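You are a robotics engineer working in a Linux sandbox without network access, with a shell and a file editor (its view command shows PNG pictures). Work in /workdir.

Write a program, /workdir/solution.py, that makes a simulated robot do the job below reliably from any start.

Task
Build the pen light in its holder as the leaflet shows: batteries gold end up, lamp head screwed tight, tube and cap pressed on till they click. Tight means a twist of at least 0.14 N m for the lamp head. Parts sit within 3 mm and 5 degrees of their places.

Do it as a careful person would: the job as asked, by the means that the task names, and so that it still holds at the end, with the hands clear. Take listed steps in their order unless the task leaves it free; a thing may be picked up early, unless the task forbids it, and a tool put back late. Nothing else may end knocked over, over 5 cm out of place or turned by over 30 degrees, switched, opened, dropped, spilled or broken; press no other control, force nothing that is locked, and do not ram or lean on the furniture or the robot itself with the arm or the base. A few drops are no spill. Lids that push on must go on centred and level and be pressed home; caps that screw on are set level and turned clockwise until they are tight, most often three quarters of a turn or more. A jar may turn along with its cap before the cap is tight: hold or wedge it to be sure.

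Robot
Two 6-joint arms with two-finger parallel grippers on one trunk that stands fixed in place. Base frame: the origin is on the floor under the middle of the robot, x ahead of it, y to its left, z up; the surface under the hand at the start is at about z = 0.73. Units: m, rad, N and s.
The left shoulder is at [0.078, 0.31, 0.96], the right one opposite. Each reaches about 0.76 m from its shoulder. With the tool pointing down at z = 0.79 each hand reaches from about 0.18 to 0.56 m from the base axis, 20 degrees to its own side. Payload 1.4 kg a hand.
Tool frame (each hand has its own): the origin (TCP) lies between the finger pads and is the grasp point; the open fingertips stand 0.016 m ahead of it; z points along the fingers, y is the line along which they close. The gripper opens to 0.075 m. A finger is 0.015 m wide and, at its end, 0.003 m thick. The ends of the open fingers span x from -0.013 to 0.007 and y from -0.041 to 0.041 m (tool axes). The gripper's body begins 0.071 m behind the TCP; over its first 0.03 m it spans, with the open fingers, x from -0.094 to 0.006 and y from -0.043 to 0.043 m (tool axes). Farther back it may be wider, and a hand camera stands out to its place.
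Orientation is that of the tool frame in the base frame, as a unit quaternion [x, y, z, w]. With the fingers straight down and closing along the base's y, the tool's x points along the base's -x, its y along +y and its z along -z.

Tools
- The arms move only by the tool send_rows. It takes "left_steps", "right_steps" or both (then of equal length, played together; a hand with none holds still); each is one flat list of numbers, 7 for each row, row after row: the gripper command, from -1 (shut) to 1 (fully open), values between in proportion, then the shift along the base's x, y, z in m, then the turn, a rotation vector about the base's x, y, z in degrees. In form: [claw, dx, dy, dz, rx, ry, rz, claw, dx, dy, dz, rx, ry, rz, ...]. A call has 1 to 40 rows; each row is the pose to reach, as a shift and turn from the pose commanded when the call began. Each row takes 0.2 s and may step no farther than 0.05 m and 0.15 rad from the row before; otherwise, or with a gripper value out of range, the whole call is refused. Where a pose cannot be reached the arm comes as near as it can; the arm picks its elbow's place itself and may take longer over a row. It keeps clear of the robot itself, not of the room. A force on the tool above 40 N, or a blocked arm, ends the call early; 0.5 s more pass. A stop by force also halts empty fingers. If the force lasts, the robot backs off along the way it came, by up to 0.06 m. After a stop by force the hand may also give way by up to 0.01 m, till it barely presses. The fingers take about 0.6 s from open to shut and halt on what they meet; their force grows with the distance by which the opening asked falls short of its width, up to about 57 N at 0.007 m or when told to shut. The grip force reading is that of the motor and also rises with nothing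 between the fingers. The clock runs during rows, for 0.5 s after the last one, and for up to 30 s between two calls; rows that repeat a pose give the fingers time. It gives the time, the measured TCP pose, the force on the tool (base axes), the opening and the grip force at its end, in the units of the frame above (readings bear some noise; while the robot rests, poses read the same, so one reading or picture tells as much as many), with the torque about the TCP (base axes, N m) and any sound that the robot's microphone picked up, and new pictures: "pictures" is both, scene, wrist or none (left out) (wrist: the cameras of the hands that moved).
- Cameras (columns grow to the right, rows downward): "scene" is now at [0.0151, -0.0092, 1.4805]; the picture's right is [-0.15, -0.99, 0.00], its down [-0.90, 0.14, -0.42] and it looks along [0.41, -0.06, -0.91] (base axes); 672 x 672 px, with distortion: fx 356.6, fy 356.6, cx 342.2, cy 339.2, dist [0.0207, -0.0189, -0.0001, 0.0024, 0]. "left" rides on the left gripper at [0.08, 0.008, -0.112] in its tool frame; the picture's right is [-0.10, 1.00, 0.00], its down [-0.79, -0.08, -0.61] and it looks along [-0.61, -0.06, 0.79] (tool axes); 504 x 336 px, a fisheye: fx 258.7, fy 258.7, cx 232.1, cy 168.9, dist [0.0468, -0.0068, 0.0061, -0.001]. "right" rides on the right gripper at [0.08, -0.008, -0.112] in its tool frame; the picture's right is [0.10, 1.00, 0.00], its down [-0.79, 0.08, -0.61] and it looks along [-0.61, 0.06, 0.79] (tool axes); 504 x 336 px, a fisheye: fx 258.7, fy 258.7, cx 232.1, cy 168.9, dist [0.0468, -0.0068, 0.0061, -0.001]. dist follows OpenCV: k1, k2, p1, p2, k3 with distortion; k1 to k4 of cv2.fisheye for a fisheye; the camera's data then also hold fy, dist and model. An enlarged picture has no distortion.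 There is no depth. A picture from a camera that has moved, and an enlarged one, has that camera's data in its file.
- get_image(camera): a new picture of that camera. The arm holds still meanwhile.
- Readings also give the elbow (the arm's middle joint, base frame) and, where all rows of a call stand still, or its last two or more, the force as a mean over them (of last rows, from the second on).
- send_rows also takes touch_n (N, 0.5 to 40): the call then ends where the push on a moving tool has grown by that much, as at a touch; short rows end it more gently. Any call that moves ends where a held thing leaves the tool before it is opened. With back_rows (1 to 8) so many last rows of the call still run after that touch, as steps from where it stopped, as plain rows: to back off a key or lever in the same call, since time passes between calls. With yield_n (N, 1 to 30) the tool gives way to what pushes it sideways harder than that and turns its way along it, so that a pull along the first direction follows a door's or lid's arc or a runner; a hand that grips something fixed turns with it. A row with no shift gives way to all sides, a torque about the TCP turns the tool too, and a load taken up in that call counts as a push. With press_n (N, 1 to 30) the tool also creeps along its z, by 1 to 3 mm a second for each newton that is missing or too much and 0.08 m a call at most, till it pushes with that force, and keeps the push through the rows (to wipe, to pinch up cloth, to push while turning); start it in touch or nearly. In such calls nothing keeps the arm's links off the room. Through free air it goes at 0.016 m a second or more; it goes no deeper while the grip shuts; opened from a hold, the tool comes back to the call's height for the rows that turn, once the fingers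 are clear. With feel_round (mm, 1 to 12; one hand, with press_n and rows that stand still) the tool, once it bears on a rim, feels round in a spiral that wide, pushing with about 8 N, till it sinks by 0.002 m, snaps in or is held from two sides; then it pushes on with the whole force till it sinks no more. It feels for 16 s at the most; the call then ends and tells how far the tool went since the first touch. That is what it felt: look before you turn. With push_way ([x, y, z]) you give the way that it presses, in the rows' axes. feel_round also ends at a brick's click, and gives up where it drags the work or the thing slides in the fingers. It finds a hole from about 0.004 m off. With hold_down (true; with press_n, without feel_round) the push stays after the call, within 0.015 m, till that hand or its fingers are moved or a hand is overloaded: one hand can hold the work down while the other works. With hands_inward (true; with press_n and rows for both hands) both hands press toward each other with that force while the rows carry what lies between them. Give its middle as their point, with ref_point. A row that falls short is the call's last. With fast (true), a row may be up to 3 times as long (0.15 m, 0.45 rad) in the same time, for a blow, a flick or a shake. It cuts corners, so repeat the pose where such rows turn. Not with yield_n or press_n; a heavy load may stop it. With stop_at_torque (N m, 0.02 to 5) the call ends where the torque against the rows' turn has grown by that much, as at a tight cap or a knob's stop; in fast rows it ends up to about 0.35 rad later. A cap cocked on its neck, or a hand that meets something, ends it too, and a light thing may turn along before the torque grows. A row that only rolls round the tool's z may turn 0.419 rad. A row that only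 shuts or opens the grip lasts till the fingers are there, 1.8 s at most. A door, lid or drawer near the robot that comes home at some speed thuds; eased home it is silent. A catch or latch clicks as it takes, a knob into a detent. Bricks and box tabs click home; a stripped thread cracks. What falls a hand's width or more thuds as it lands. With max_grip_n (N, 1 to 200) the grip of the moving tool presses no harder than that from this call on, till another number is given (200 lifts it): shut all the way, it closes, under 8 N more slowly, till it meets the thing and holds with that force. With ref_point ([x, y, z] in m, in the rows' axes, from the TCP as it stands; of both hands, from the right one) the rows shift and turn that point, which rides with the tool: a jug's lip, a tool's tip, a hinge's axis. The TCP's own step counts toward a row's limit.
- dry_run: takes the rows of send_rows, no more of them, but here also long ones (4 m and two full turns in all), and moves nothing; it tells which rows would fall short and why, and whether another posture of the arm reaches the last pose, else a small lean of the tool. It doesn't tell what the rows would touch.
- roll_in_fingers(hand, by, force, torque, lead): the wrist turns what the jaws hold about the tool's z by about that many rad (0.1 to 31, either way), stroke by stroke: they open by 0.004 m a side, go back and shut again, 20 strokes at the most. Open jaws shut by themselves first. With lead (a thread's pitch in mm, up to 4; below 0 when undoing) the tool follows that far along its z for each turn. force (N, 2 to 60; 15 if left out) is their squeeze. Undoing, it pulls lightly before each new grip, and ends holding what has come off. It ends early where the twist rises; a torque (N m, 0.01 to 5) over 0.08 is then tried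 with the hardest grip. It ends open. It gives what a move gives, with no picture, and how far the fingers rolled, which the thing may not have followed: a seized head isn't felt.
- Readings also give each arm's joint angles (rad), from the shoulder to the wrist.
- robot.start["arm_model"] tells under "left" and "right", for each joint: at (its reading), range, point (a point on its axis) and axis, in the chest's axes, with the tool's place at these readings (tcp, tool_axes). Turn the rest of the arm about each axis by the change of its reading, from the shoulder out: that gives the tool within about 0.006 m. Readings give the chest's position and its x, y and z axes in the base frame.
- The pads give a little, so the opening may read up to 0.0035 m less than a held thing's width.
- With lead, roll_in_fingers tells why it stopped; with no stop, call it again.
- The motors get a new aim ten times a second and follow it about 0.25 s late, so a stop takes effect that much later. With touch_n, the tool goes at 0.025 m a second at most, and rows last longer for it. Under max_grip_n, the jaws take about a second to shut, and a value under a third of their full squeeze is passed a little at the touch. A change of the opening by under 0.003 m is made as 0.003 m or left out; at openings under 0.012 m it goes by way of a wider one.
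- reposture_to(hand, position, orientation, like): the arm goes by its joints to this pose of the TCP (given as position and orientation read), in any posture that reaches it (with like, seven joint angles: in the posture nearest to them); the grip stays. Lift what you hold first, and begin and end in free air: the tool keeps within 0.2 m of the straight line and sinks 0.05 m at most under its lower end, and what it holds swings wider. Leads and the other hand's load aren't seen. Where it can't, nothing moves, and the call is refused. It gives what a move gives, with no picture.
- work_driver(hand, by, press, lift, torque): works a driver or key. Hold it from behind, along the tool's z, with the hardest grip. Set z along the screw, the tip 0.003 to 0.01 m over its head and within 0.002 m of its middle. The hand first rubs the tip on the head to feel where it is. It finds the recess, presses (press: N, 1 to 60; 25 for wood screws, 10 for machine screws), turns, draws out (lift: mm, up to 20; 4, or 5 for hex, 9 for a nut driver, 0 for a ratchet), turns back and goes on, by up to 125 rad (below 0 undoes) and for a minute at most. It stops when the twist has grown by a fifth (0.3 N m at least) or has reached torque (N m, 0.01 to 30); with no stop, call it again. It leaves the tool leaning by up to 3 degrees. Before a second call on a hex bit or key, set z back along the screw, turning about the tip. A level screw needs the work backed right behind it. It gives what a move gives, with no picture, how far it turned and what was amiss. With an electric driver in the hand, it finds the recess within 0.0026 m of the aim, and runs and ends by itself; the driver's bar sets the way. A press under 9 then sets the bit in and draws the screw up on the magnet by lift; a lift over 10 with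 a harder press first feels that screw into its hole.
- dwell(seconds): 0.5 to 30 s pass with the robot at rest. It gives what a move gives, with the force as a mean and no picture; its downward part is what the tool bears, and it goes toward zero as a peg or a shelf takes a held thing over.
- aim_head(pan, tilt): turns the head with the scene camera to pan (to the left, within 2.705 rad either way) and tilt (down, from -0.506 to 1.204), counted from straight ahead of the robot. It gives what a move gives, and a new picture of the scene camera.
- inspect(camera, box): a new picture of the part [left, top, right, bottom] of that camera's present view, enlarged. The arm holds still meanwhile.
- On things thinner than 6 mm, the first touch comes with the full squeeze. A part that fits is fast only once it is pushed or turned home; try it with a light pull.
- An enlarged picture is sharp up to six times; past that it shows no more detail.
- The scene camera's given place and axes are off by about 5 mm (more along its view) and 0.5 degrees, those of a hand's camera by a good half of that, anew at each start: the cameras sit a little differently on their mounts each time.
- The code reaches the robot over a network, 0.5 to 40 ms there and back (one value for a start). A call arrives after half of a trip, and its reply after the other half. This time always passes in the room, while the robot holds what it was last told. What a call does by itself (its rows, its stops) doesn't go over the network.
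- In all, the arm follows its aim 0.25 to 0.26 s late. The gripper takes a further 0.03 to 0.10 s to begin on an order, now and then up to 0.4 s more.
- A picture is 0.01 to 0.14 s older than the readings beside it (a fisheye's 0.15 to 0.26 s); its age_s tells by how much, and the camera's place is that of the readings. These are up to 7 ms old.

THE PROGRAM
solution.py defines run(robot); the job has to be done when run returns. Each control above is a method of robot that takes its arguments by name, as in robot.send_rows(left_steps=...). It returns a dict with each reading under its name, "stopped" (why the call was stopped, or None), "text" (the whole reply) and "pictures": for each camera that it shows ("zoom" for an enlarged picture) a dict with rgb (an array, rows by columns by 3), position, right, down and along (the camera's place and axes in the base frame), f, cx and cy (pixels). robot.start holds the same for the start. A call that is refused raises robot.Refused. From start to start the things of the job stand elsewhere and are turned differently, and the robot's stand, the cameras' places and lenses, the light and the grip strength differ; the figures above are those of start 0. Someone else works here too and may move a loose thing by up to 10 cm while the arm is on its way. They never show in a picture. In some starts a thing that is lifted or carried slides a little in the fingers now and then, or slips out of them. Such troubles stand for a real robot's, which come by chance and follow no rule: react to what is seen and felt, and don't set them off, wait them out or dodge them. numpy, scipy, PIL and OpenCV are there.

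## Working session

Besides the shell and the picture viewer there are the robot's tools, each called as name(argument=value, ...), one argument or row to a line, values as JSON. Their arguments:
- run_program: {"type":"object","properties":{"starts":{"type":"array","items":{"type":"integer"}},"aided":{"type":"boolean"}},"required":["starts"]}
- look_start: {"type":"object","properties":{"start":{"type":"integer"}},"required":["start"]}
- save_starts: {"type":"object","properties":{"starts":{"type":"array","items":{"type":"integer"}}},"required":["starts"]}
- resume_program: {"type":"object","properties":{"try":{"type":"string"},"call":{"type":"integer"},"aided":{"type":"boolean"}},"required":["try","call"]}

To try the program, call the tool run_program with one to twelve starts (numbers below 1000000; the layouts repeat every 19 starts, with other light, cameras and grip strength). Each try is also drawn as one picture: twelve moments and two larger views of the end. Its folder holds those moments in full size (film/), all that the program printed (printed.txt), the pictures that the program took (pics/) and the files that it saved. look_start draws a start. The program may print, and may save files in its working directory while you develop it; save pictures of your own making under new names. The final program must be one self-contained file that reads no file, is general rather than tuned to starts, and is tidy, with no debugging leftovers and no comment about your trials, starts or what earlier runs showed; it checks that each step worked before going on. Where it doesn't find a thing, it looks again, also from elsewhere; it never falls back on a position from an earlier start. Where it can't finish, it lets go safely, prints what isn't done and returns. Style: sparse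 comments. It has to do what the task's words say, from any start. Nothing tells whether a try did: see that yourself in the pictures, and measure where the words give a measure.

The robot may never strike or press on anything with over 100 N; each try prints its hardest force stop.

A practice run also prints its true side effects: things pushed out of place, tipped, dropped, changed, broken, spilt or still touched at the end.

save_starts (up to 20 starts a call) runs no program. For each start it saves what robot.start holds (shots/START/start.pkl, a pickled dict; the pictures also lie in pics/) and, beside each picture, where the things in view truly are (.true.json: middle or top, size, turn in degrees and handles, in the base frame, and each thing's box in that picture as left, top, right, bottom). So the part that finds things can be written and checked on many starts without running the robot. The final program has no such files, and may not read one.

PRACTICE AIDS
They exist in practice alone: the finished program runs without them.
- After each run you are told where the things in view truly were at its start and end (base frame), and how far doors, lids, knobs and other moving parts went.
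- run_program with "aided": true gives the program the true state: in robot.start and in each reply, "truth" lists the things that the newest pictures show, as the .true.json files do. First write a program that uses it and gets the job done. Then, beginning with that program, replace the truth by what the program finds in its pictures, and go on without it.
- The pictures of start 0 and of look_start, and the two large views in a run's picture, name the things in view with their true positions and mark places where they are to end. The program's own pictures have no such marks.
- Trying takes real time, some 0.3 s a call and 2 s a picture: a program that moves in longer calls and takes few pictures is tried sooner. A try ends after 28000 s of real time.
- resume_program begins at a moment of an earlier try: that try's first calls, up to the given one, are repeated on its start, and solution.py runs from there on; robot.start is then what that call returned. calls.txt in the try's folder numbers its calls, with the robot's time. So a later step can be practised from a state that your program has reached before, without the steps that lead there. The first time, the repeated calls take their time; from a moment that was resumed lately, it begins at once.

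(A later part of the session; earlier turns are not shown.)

resume_program(
  try="084_start77",
  call=1000,
  aided=true,
)

```text
start 77: the program ran to its end; ended at 2338 s after 168 calls; force stops 0; side effects: pen tube is still touched; picture: runs/094_start77/film.png
truly, at the start (base frame, m): slim battery middle [0.383, 0.116, 0.757], turned -73.0 degrees; slim battery middle [0.394, 0.077, 0.757], turned -73.0 degrees; slim battery middle [0.406, 0.039, 0.757], turned -73.0 degrees; pink liner middle [0.563, -0.323, 0.78], turned 175.0 degrees; lamp head middle [0.523, 0.13, 0.748], turned -32.0 degrees; clear tube middle [0.548, -0.12, 0.747], turned -70.0 degrees; end cap middle [0.399, -0.115, 0.739], turned -66.0 degrees; battery block middle [0.394, 0.077, 0.739], turned -73.0 degrees; pen light grip middle [0.535, 0.0, 0.777], turned -90.0 degrees; blue liner middle [0.49, -0.23, 0.79], turned -90.0 degrees; small parcel middle [0.575, -0.48, 0.76], turned 7.0 degrees; small parcel middle [0.555, 0.47, 0.76], turned -6.0 degrees; peg block middle [0.535, -0.23, 0.744], turned -90.0 degrees
truly, at the end (base frame, m): pink liner middle [0.273, 0.386, 0.952], turned -171.0 degrees; lamp head middle [0.269, 0.393, 0.879], turned -75.0 degrees; clear tube middle [0.272, 0.387, 0.94], turned -10.0 degrees; end cap middle [0.321, -0.083, 0.739], turned -39.0 degrees; pen light grip middle [0.267, 0.398, 0.829], turned -120.0 degrees; blue liner middle [0.49, -0.23, 0.79], turned -90.0 degrees; small parcel middle [0.555, 0.47, 0.76], turned -6.0 degrees; small parcel middle [0.575, -0.48, 0.76], turned 7.0 degrees; peg block middle [0.535, -0.23, 0.744], turned -90.0 degrees; battery block middle [0.396, 0.077, 0.739], turned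 -73.0 degrees
start TRUE iner [536, 0, 900] y-141 t1 tube [535, 0, 889] y19 t0
Looking again: no pink liner is to be seen.
Looking again: no pink liner is to be seen.
Looking again: no pink liner is to be seen.
Looking again: no pink liner is to be seen.
Looking again: no pink liner is to be seen.
Looking again: no pink liner is to be seen.
back(f"the {kind.name} could not be fitted")
<run_path>.Setback: the pink liner could not be fitted
```

resume_program(
  try="073_start51",
  call=578,
  aided=true,
)

```text
start 51: the program ran to its end; ended at 1477 s after 157 calls; force stops 0; side effects: pen liner pink is still touched; picture: runs/095_start51/film.png
truly, at the start (base frame, m): slim battery middle [0.436, 0.072, 0.757], turned -73.0 degrees; slim battery middle [0.448, 0.034, 0.757], turned -73.0 degrees; slim battery middle [0.46, -0.004, 0.757], turned -73.0 degrees; pink liner middle [0.484, -0.267, 0.78], turned 175.0 degrees; lamp head middle [0.675, -0.002, 0.748], turned -102.0 degrees; clear tube middle [0.626, -0.22, 0.747], turned -153.0 degrees; end cap middle [0.463, -0.1, 0.739], turned 19.0 degrees; blue liner middle [0.49, -0.38, 0.79], turned -90.0 degrees; battery block middle [0.448, 0.034, 0.739], turned -73.0 degrees; peg block middle [0.535, -0.38, 0.744], turned -90.0 degrees; small parcel middle [0.575, -0.63, 0.76], turned 7.0 degrees; pen light grip middle [0.535, -0.15, 0.777], turned -90.0 degrees; small parcel middle [0.555, 0.32, 0.76], turned -6.0 degrees
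truly, at the end (base frame, m): pink liner middle [0.282, -0.378, 0.953], turned -149.0 degrees; lamp head middle [0.277, -0.384, 0.86], turned -96.0 degrees; clear tube middle [0.281, -0.38, 0.921], turned -108.0 degrees; end cap middle [0.366, 0.214, 0.739], turned 48.0 degrees; pen light grip middle [0.273, -0.387, 0.81], turned -67.0 degrees; blue liner middle [0.49, -0.38, 0.79], turned -90.0 degrees; small parcel middle [0.555, 0.32, 0.76], turned -6.0 degrees; peg block middle [0.535, -0.38, 0.744], turned -90.0 degrees
start TRUE iner [534, -149, 926] y-170 t1 tube [535, -150, 889] y-129 t0
Looking again: no pink liner is to be seen.
Looking again: no pink liner is to be seen.
Looking again: no pink liner is to be seen.
Looking again: no pink liner is to be seen.
Looking again: no pink liner is to be seen.
Looking again: no pink liner is to be seen.
back(f"the {kind.name} could not be fitted")
<run_path>.Setback: the pink liner could not be fitted
```

```bash
cd /workdir && grep -h -E "sink|seated|PRINT|grasp err" runs/09[45]*/log.txt | cut -c1-150
```

```text
2107s grasp error [0.1 0.8 0.5 0.1 -0.2 0.2]
2113s sink [2.0 -0.8 12.0] TRUE iner [537, -1, 900] y-142 t1 tube [536, -1, 889] y19 t1
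2125s seated False [0.0 0.0 8.0] [0.0 0.0]
2160s PRINT Looking again: no pink liner is to be seen.
2160s seated False [0.0 0.0 8.0] [0.0 0.0]
2197s PRINT Looking again: no pink liner is to be seen.
2197s seated False [0.0 0.0 8.0] [0.0 0.0]
2233s PRINT Looking again: no pink liner is to be seen.
2233s seated False [0.0 0.0 8.0] [0.0 0.0]
2266s PRINT Looking again: no pink liner is to be seen.
2266s seated False [0.0 0.0 8.0] [0.0 0.0]
2301s PRINT Looking again: no pink liner is to be seen.
2301s seated False [0.0 0.0 8.0] [0.0 0.0]
2337s PRINT Looking again: no pink liner is to be seen.
2337s seated False [0.0 0.0 8.0] [0.0 0.0]
1243s seated True [-0.1 0.9 44.1] [-0.8 -0.2]
1263s grasp error [0.9 -0.2 2.0 0.0 0.8 -0.0]
1268s sink [-0.6 1.3 31.0] TRUE iner [536, -149, 921] y-170 t0 tube [536, -150, 889] y-129 t0
1280s seated False [0.0 0.0 8.0] [0.0 0.0]
1316s PRINT Looking again: no pink liner is to be seen.
1316s seated False [0.0 0.0 8.0] [0.0 0.0]
1348s PRINT Looking again: no pink liner is to be seen.
1348s seated False [0.0 0.0 8.0] [0.0 0.0]
1380s PRINT Looking again: no pink liner is to be seen.
1380s seated False [0.0 0.0 8.0] [0.0 0.0]
1411s PRINT Looking again: no pink liner is to be seen.
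1411s seated False [0.0 0.0 8.0] [0.0 0.0]
1443s PRINT Looking again: no pink liner is to be seen.
1443s seated False [0.0 0.0 8.0] [0.0 0.0]
1476s PRINT Looking again: no pink liner is to be seen.
1476s seated False [0.0 0.0 8.0] [0.0 0.0]
```

```bash
cd /workdir && wc -l src/*.py && cat src/h_job.py
```

```text
  141 src/a_kin.py
  141 src/b_shape.py
  119 src/c_parts.py
  253 src/d_vision.py
  304 src/e_arm.py
  255 src/f_scene.py
  224 src/g_plan.py
  443 src/h_job.py
 1880 total


# ---------------------------------------------------------------- handling parts

ENTERED, SHORTFALL = 0.003, 0.009
TRIAL_TURNS = np.array([0, 2, 1, 3, 2, 0]) / 3
TRIAL_SHIFTS = [*np.zeros((3, 3)), *ring(0.0005, 0, count=3)]


def leaning(arm, T, degrees):
    """The pose leant toward the arm."""
    inward = unit((SHOULDER[arm.side] - T[:3, 3]) * [1, 1, 0])
    return moved(T, np.r_[0, 0, 0, np.radians(degrees) * np.cross(UP, inward)])


class Seat(namedtuple("Seat", "base mouth depth home turn", defaults=[0])):
    """mouth: the part's pose in its base as it starts in; depth: how far the hand sets it in; home: where it ends.

    turn: by up to how many degrees it is turned between tries, as a close fit binds in some places."""

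    def approach(self, arm):
        """The motions from where the part is set to where it hovers, upright and leaning."""
        mouth = self.base.world @ self.mouth
        return raised(np.array([mouth, leaning(arm, mouth, 10)]), 0.025) @ inv(raised(mouth, -self.depth))


class Handler:
    """Takes parts, sets them in and puts them down."""

    def __init__(self, scene):
        self.scene, self.planner = scene, Planner(scene)

    def lookout(self, arm, ahead=0.29, aside=0.385, tilt=45):
        """Joints at which the hand's camera faces the holder; by default, from out of the way."""
        holder = self.scene.loose(HOLDER)
        place = np.array([ahead, np.sign(SHOULDER[arm.side][1]) * aside, 0.99])
        way = (holder.middle if holder else BENCH_MIDDLE) - place
        return joints_for(arm.side, pose(place, tool_axes(np.degrees(np.arctan2(way[1], way[0])), tilt))) - arm.offset

    def travel(self, arm, goal):
        if (goal != arm.q).any():
            stops = self.planner.route(arm, goal)
            arm.sweep(*(q for q, before in zip(stops, [arm.q] + stops) if (q != before).any()))

    def draw_near(self, arm, point, sink=0, turn=0):
        arm.set_jaws(OPEN)
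        self.travel(arm, self.planner.vantage(arm, point, sink, turn))

    def draw_back(self, arm):
        if norm(arm.q - self.lookout(arm)) > 0.3:
            self.lift(arm)
            self.travel(arm, self.lookout(arm))

    def prepare(self):
        """Clears the view, and calibrates each hand's camera on its fingers and each arm on the bench."""
        scene = self.scene
        for arm in scene.arms:
            scene.confirm([arm.camera.view(apply(arm.hand.T, [0, 0, -0.015]), 0.07)], arm.fingers, need=0.3)
            arm.move(self.lookout(arm))
        holder = self.locate(HOLDER)
        for arm in scene.arms:
            scene.confirm([arm.camera.view(holder.middle, 0.2)], list(scene.things))
        return holder

    def locate(self, kind):
        """A loose thing of that kind, looked for from other places too if need be."""
        scene = self.scene
        scene.take_stock()
        for arm, aside in [(arm, aside) for aside in (0.24, 0.42) for arm in scene.arms]:
            if not scene.loose(kind):
                self.travel(arm, self.lookout(arm, 0.42, aside, 10))
                scene.search(Survey(arm.camera.view(apply(arm.camera.world, UP), 1)))
                self.travel(arm, self.lookout(arm))
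        if not scene.loose(kind):
            raise Setback(f"no {kind.name} is to be seen")
        return scene.loose(kind)

    def reach(self, part, plan):
        """Brings the open fingers round the part. Gives the pose that the hand was aimed at."""
        scene, arm = self.scene, plan.arm
        grasp = inv(part.world) @ plan.start @ plan.grasp
        arm.snapped = False
        arm.set_jaws(wide_enough(part.kind))
        self.travel(arm, arm.joints(raised(part.world @ grasp, HOVER)))
        landmarks = scene.family(part.parent) if part.kind is BATTERY and part.parent else part.lineage()[:2]
        if not scene.see(arm.camera, landmarks):
            raise Setback(f"the {part.kind.name} is not where it was")
        self.planner.failures.append((arm, part.world @ grasp))
        arm.glide(raised(part.world @ grasp, 0.025))
        arm.glide(arm.over(part.world @ grasp, 0.007))
        if not scene.see(arm.camera, [part]):
            raise Setback(f"the {part.kind.name} is not between the fingers")
        goal, stretched = part.world @ grasp, arm.q[2] < STRETCHED
        for _ in range(3):
            if stretched:
                arm.dip(goal)
            else:
                arm.trim(goal, PAD, 0.0012)
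                arm.lower(apply(arm.hand.T, PAD)[2] - apply(goal, PAD)[2], within=0.002)
            note("grasp error", gap(arm.hand.T, goal))  #DBG
            miss = apply(arm.hand.T, PAD) - apply(goal, PAD)
            if miss[2] > -0.004:
                break
        if norm(miss) > 0.006:
            raise Setback(f"the fingers don't get round the {part.kind.name}")
        self.planner.failures.pop()
        return goal

    def return_to(self, part):
        """Brings open fingers round a part that is set in. Gives their arm."""
        plan = self.planner.in_place(part)
        self.reach(part, plan)
        return plan.arm

    def take(self, part, plan):
        scene, arm = self.scene, plan.arm
        goal = self.reach(part, plan)
        arm.set_jaws(0, part.kind.squeeze)
        note("width", arm.width)  #DBG
        if not part.kind.radius < arm.width < 2 * part.kind.radius + 0.003:
            raise Setback(f"the fingers missed the {part.kind.name}")
        in_hand = inv(plan.grasp)
        part.T = moved(in_hand, gap(in_hand, inv(arm.hand.T) @ goal @ in_hand) * [1, 0, 1, 0, 1, 0])
        part.parent, arm.held = arm.hand, part
        scene.belief.reset(part, slippage(part))
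        arm.glide(raised(arm.hand.T, HOVER))
        self.check_hold(arm)
        note("in hand", gap(in_hand, part.T))  #DBG

    def check_hold(self, arm):
        scene, part = self.scene, arm.held
        view = scene.close_up(arm.camera, [part], 0.02)
        for doubt in (0.25, 25):
            scene.belief.loosen(part, doubt * slippage(part))
            if scene.confirm([view], [part]):
                return
        raise Setback(f"the {part.kind.name} has shifted in the fingers")

    def put_down(self, arm, T):
        part = arm.held
        self.travel(arm, arm.joints(raised(T @ inv(part.T), HOVER)))
        with suppress(Setback):
            self.check_hold(arm)
        goal = T @ inv(part.T)
        arm.glide(arm.over(goal, 0.009))
        arm.trim(goal, PAD, 0.005)
        arm.lower(arm.hand.T[2, 3] - goal[2, 3] - 0.004)
        arm.lower(arm.hand.T[2, 3] - goal[2, 3] + 0.002, force=1.5)
        arm.held = None
        part.attach(None)

    def withdraw(self):
        """Puts down what is still held, lets go, and takes the hands out of the way."""
        for arm in sorted(self.scene.arms, key=lambda arm: bool(arm.held)):
            if arm.held:
                self.lift(arm)
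            if arm.held:
                self.put_down(arm, self.planner.berth_for_held(arm))
            if arm.opening == 0:
                arm.relax()
                arm.set_jaws(arm.width + 0.021)
            self.draw_back(arm)

    @contextmanager
    def attempt(self):
        """Steps that end with the hands empty and out of the way, whether or not they went well."""
        try:
            yield
            self.withdraw()
        except Setback as setback:
            print(f"Looking again: {setback}.")
            with suppress(Setback):
                self.withdraw()
            self.withdraw()

    def lift(self, arm):
        with suppress(Setback):
            arm.glide(raised(arm.hand.T, HOVER))

    def fetch(self, part, seat):
        """Takes the part in a hold that suits the seat, if need be by way of the table. Gives the plan."""
        scene = self.scene
        for count in range(4):
            goals = raised(seat.base.world @ seat.mouth, -seat.depth) @ SPINS
            carry = self.planner.carrier(part, goals, seat, seat.turn)
            plan, bother = carry(part.world), 3 * (count + 1)
            detour = self.planner.detour(part, carry, plan.cost - bother) if plan.cost > bother + 1 else Plan()
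            note("PLAN", part.kind.name, *[f"{p.arm.side} {p.cost:.1f} {np.degrees(np.arctan2(p.grasp[0, 2], -p.grasp[2, 2])):.0f} {mrad(p.goal[:3, 3])}" if p.arm else "-" for p in (plan, detour)])  #DBG
            if not detour.arm:
                break
            self.take(part, detour)
            self.put_down(detour.arm, detour.goal)
            self.withdraw()
            scene.forget(part)
            laid, part, plan = part, self.locate(part.kind), Plan()
            if part.reversible and not laid.reversible:
                part.choose_top(laid.world[:3, 2])
        if not plan.arm:
            raise Setback(f"the {part.kind.name} can't be reached")
        self.take(part, plan)
        return plan

    def watch(self, arm, base, mouth):
        """Looks at the held part and its base from both hands. Gives the part's pose at the mouth."""
        scene, part = self.scene, arm.held
        views = [each.camera.view(apply(base.world, mouth[:3, 3]), 0.055 + part.kind.height / 2)
                 for each in (arm, arm.other)]
        for doubt, some in [(0, views), (20, views), (0, views[:1]), (0, views[1:])]:
            scene.belief.loosen(part, doubt * slippage(part))
            if scene.confirm(some, [part], base.lineage()[:2]):
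                return inv(base.world @ mouth) @ part.world
        raise Setback(f"the {base.kind.name} is not seen under the {part.kind.name}")

    def set_in(self, part, seat):
        """Fetches the part and sets it into its seat. Gives the arm, its fingers still shut, and the part."""
        plan = self.fetch(part, seat)
        self.insert(plan, seat)
        part, plan.arm.held = plan.arm.held, None
        part.attach(seat.base)
        return plan.arm, part

    def insert(self, plan, seat):
        """Lowers the held part into its seat."""
        arm, part, base = plan.arm, plan.arm.held, seat.base
        centred = pose(seat.mouth[:3, 3], base.world[:3, :3].T @ plan.goal[:3, :3])
        for count, (turn, shift) in enumerate(zip(TRIAL_TURNS, TRIAL_SHIFTS)):
            mouth = moved(centred @ spin(-turn * seat.turn), shift)
            self.travel(arm, arm.joints(arm.over(base.world @ mouth @ inv(part.T), 0.025)))
            if count == 0:
                self.draw_near(arm.other, apply(base.world, mouth[:3, 3]), 0.025 + seat.depth, seat.turn)
            self.line_up(arm, base, mouth)
            depth = self.feed(arm, base, mouth, seat.depth)
            if depth > np.clip(seat.depth - SHORTFALL, ENTERED, 0.01):
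                return
            if seat.turn:
                self.peel_off(arm, base, mouth, depth)
            arm.glide(raised(arm.hand.T, 0.012))
        raise Setback(f"the {part.kind.name} doesn't go in")

    def feed(self, arm, base, mouth, wanted):
        """Lowers the held part lightly into the mouth, and then stage by stage. Gives the depth reached."""
        part = arm.held
        for _ in range(2):
            arm.lower((part.world - base.world @ mouth)[2, 3] + 0.006, force=1.5)
            before, depth = 0, self.depth_in(arm, base, mouth)
            if not ENTERED / 3 < depth < ENTERED:
                break
        while before + ENTERED < depth < wanted - SHORTFALL:
            arm.slide(base.world @ raised(mouth, -min(depth + 0.022, wanted)) @ inv(part.T))
            before, depth = depth, self.depth_in(arm, base, mouth)
        return depth

    def peel_off(self, arm, base, mouth, depth):
        """Tips the held part off the mouth: where it binds, a straight lift would take the pen along."""
        part = arm.held
        for degrees in (10, 6):
            arm.slide(raised(leaning(arm, part.world, degrees), max(depth, 0) + 0.004) @ inv(part.T))
            depth = self.depth_in(arm, base, mouth)
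            if depth < -0.002 or part.world[:3, 2] @ base.world[:3, 2] < np.cos(np.radians(4)):
                break

    def line_up(self, arm, base, mouth):
        """Brings the held part just over its pose at the mouth."""
        part = arm.held
        self.scene.belief.loosen(part, slippage(part) / 4)
        for within in np.linspace(0.0004, 0.0008, 7):
            self.watch(arm, base, mouth)
            if arm.trim(base.world @ mouth @ inv(part.T), part.T[:3, 3], within):
                break
        arm.lower((part.world - base.world @ mouth)[2, 3] - 0.003)

    def depth_in(self, arm, base, mouth):
        """How deep the held part is both felt and seen to be in the mouth; 0 if it is beside it."""
        belief, felt = self.scene.belief, -(inv(base.world @ mouth) @ arm.held.world)[2, 3]
        belief.loosen(arm.hand, SLACK)
        belief.loosen(arm.held, slippage(arm.held) / 4)
        belief.loosen(base.lineage()[-2], IN_HOLDER)
        T = self.watch(arm, base, mouth)
        crossing = T[:3, 3] - T[:3, 2] * T[2, 3] / T[2, 2]
        note("depth", -T[2, 3], felt, crossing, T[:2, 2] / 1000 * 57.3)  #DBG
        return min(-T[2, 3], felt + 0.001) * (norm(crossing) < max(0.004, -0.4 * T[2, 3]))


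# ---------------------------------------------------------------- the job

STROKE, THREAD_PITCH = 78, 0.002
RUNNING_TORQUE, TIGHT_TORQUE = 0.15, 0.3
CATCH = 0.0014  # how far a catch holds its part up till it clicks
ON_CATCH = 0.1249 + CATCH / 2


def twist(arm, centre, degrees, step, squeeze, limit):
    """Turns clockwise, bearing down lightly. True if the torque has grown by the limit."""
    arm.set_jaws(0, squeeze)
    try:
        angles = np.linspace(0, -degrees, int(degrees / step) + 2)[1:]
        arm.turn(arm.hand.T, centre, angles, force=3, stop_at_torque=limit)
        return arm.reply[arm.side + "_ft_torque"][2] > limit + 0.03
    except Resistance:
        return True
    finally:
        note("twist", squeeze, arm.reply[arm.side + "_ft_torque"][2] + 1e-3 and f"{arm.reply[arm.side + '_ft_torque'][2]:.2f}", arm.width, apply(arm.hand.T, PAD) - centre)  #DBG
        arm.relax()


def screw(handler, seat, part, arm):
    if arm:
        handler.withdraw()
    axis = seat.base.world @ seat.mouth
    home = raised(axis, -seat.home)
    part.T = raised(seat.mouth, min(part.T[2, 3], -seat.depth))
    handler.scene.belief.reset(part, spread([0.5, 0.5, 2], [1, 1, 0]))
    plan = handler.planner.carrier(part, home @ SPINS, sweep=STROKE)(home)
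    if not plan.arm:
        raise Setback(f"there is no room to turn the {part.kind.name}")
    arm, centre = plan.arm, axis[:3, 3]
    start = handler.reach(part, plan._replace(start=part.world @ inv(home) @ plan.goal))
    snug = False
    for _ in range(22):
        if snug and any(twist(arm, centre, degrees, 0.5, 35, TIGHT_TORQUE) for degrees in range(2, 9)):
            return
        snug = not snug and twist(arm, centre, STROKE, 2.5, 20, RUNNING_TORQUE)
        sink = np.clip(part.T[2, 3] + seat.home, 0, THREAD_PITCH * STROKE / 360)
        part.T, start = raised(part.T, -sink), raised(start, -sink)
        arm.set_jaws(wide_enough(part.kind))
        arm.turn(start, centre, np.linspace(np.degrees(gap(start, arm.hand.T)[5]), 3, 22)[1:])
        arm.glide(start)
    raise Setback(f"the {part.kind.name} doesn't come tight")


def bear_on(seat, part, arm, forces):
    return arm.push(part.world[:3, 3], max(part.T[2, 3] - seat.mouth[2, 3] + seat.home, 0), forces)


def rest(handler, seat, part, arm):
    if arm:
        bear_on(seat, part, arm, [3])


def press(handler, seat, part, arm):
    arm = arm or handler.return_to(part)
    arm.set_jaws(0, 40)
    if not bear_on(seat, part, arm, range(10, 35, 4)):
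        raise Setback(f"the {part.kind.name} doesn't click")


def let_sink(handler, seat, part, arm):
    """Once let go, the part slides home. If it has stuck on the way, the flat of the fingers pushes it on."""
    if not arm and part.T[2, 3] > seat.mouth[2, 3] - seat.home + 0.003:
        plan = handler.planner.flat_on(part)
        handler.reach(part, plan)
        plan.arm.set_jaws(part.kind.radius)
        point = apply(plan.arm.hand.T, FINGER_FLAT)
        plan.arm.push(point, point[2] - apply(part.world, part.kind.height * UP)[2], [16])
        note("sink", apply(inv(seat.base.world @ seat.mouth) @ plan.arm.hand.T, FINGER_FLAT), truth(handler, "pink liner", "tube"))  #DBG


def install(handler, kind, seat, fasten=None, part=None):
    """Sets a part in and fastens it. After a setback it goes on from what is seen."""
    scene, home = handler.scene, raised(seat.mouth, -seat.home)
    built, fast = set(scene.family(seat.base.lineage()[-1])) - {part}, not fasten
    within = 0.003 if kind.shape.opaque else 0.005  # a clear part's depth is told by its click
    for _ in range(7):
        with handler.attempt():
            arm = None
            if not part or part.T[2, 3] > seat.mouth[2, 3] - ENTERED:
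                arm, part = handler.set_in(part or handler.locate(kind), seat)
            if fasten:
                fasten(handler, seat, part, arm)
            part.T, fast = home, True
        handled = [thing for thing in scene.things if thing.kind is kind and thing not in built]
        for thing in handled:
            scene.forget(thing.lineage()[-1] if thing.loose else thing)
        laid_down = handled and all(thing.loose for thing in handled)
        part = None if laid_down else scene.seated(kind, seat.base, home, seat.home - seat.depth)
        if part and fast and norm(gap(home, part.T)[:3]) < within and part.T[2, 2] > np.cos(np.radians(5)):
            part.T = home
            scene.belief.reset(part, spread(0.3, [0.4, 0.4, 0]))
            return part
    raise Setback(f"the {kind.name} could not be fitted")


def cap_height(handler, cap):
    """How high the cap stands over the lamp head, whose edges are plainer than the tube's."""
    scene, (_, _, head, grip, _) = handler.scene, cap.lineage()
    for arm in scene.arms:
        handler.draw_near(arm, cap.middle)
    scene.belief.loosen(cap, spread(1.5, [1, 1, 0]))
    seen = all(scene.see(arm.camera, [head, grip], [cap]) for arm in scene.arms)
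    note("GAUGE", (inv(head.world) @ cap.world)[:3, 3])  #DBG
    scene.belief.loosen(cap, spread(0.5, 0))
    seen &= scene.confirm([scene.close_up(arm.camera, [part], 0.01) for arm in scene.arms for part in (head, cap)],
                          [head], [cap])
    note("GAUGE", (inv(head.world) @ cap.world)[:3, 3], truth(handler, "tube", "cap"))  #DBG
    handler.withdraw()
    if not seen:
        raise Setback(f"the {cap.kind.name} is not seen well")
    return (inv(head.world) @ cap.world)[2, 3]


def fit_tube(handler, seat):
    """The tube's ends look alike, but only one has the catch for the cap: laid on that one, it stands higher."""
    scene, tube, enough = handler.scene, None, ON_CATCH
    for _ in range(6):
        tube = install(handler, TUBE, seat, part=tube)
        cap = install(handler, CAP, Seat(tube, TUBE_TOP, 0.011, 0.011), rest)
        on_tube, height = cap.T, None
        with handler.attempt():
            height = cap_height(handler, cap)
            handler.take(cap, handler.planner.in_place(cap))
        scene.forget(cap)
        note("GAUGE", truth(handler, "tube", "cap"))  #DBG
        if height is None or scene.seated(CAP, tube, on_tube):
            continue
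        if height > enough:
            return install(handler, TUBE, seat, press, tube)
        enough = min(enough, height + CATCH / 2)
        tube.choose_top(-UP)
    raise Setback(f"neither end of the {TUBE.name} takes the {CAP.name}")


def run(robot):
    handler = Handler(Scene(robot))
    to_do = [BATTERY] * len(CHAMBERS) + [HEAD, TUBE, LINER, CAP]

    def done(part):
        note(truth(handler, "tube", "liner", "cap"))  #DBG
        to_do.remove(part.kind)
        return part

    try:
        grip = handler.scene.family(handler.prepare())[1]
        for chamber in CHAMBERS:
            done(install(handler, BATTERY, Seat(grip, chamber, 0.019, 0.04)))
        head = done(install(handler, HEAD, Seat(grip, pose(), 0.006, 0.012), screw))
        tube = done(fit_tube(handler, Seat(head, pose(0.0315 * UP), 0.007, 0.0075)))
        done(install(handler, LINER, Seat(tube, TUBE_TOP, 0.07, 0.104, turn=22), let_sink))
        done(install(handler, CAP, Seat(tube, TUBE_TOP, 0.011, 0.012), press))
        print("The pen light is built.")
    except Setback as setback:
        with suppress(Setback):
            handler.withdraw()
        print(f"Stopped: {setback}. Not fitted: {', '.join(kind.name for kind in to_do)}.")
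```

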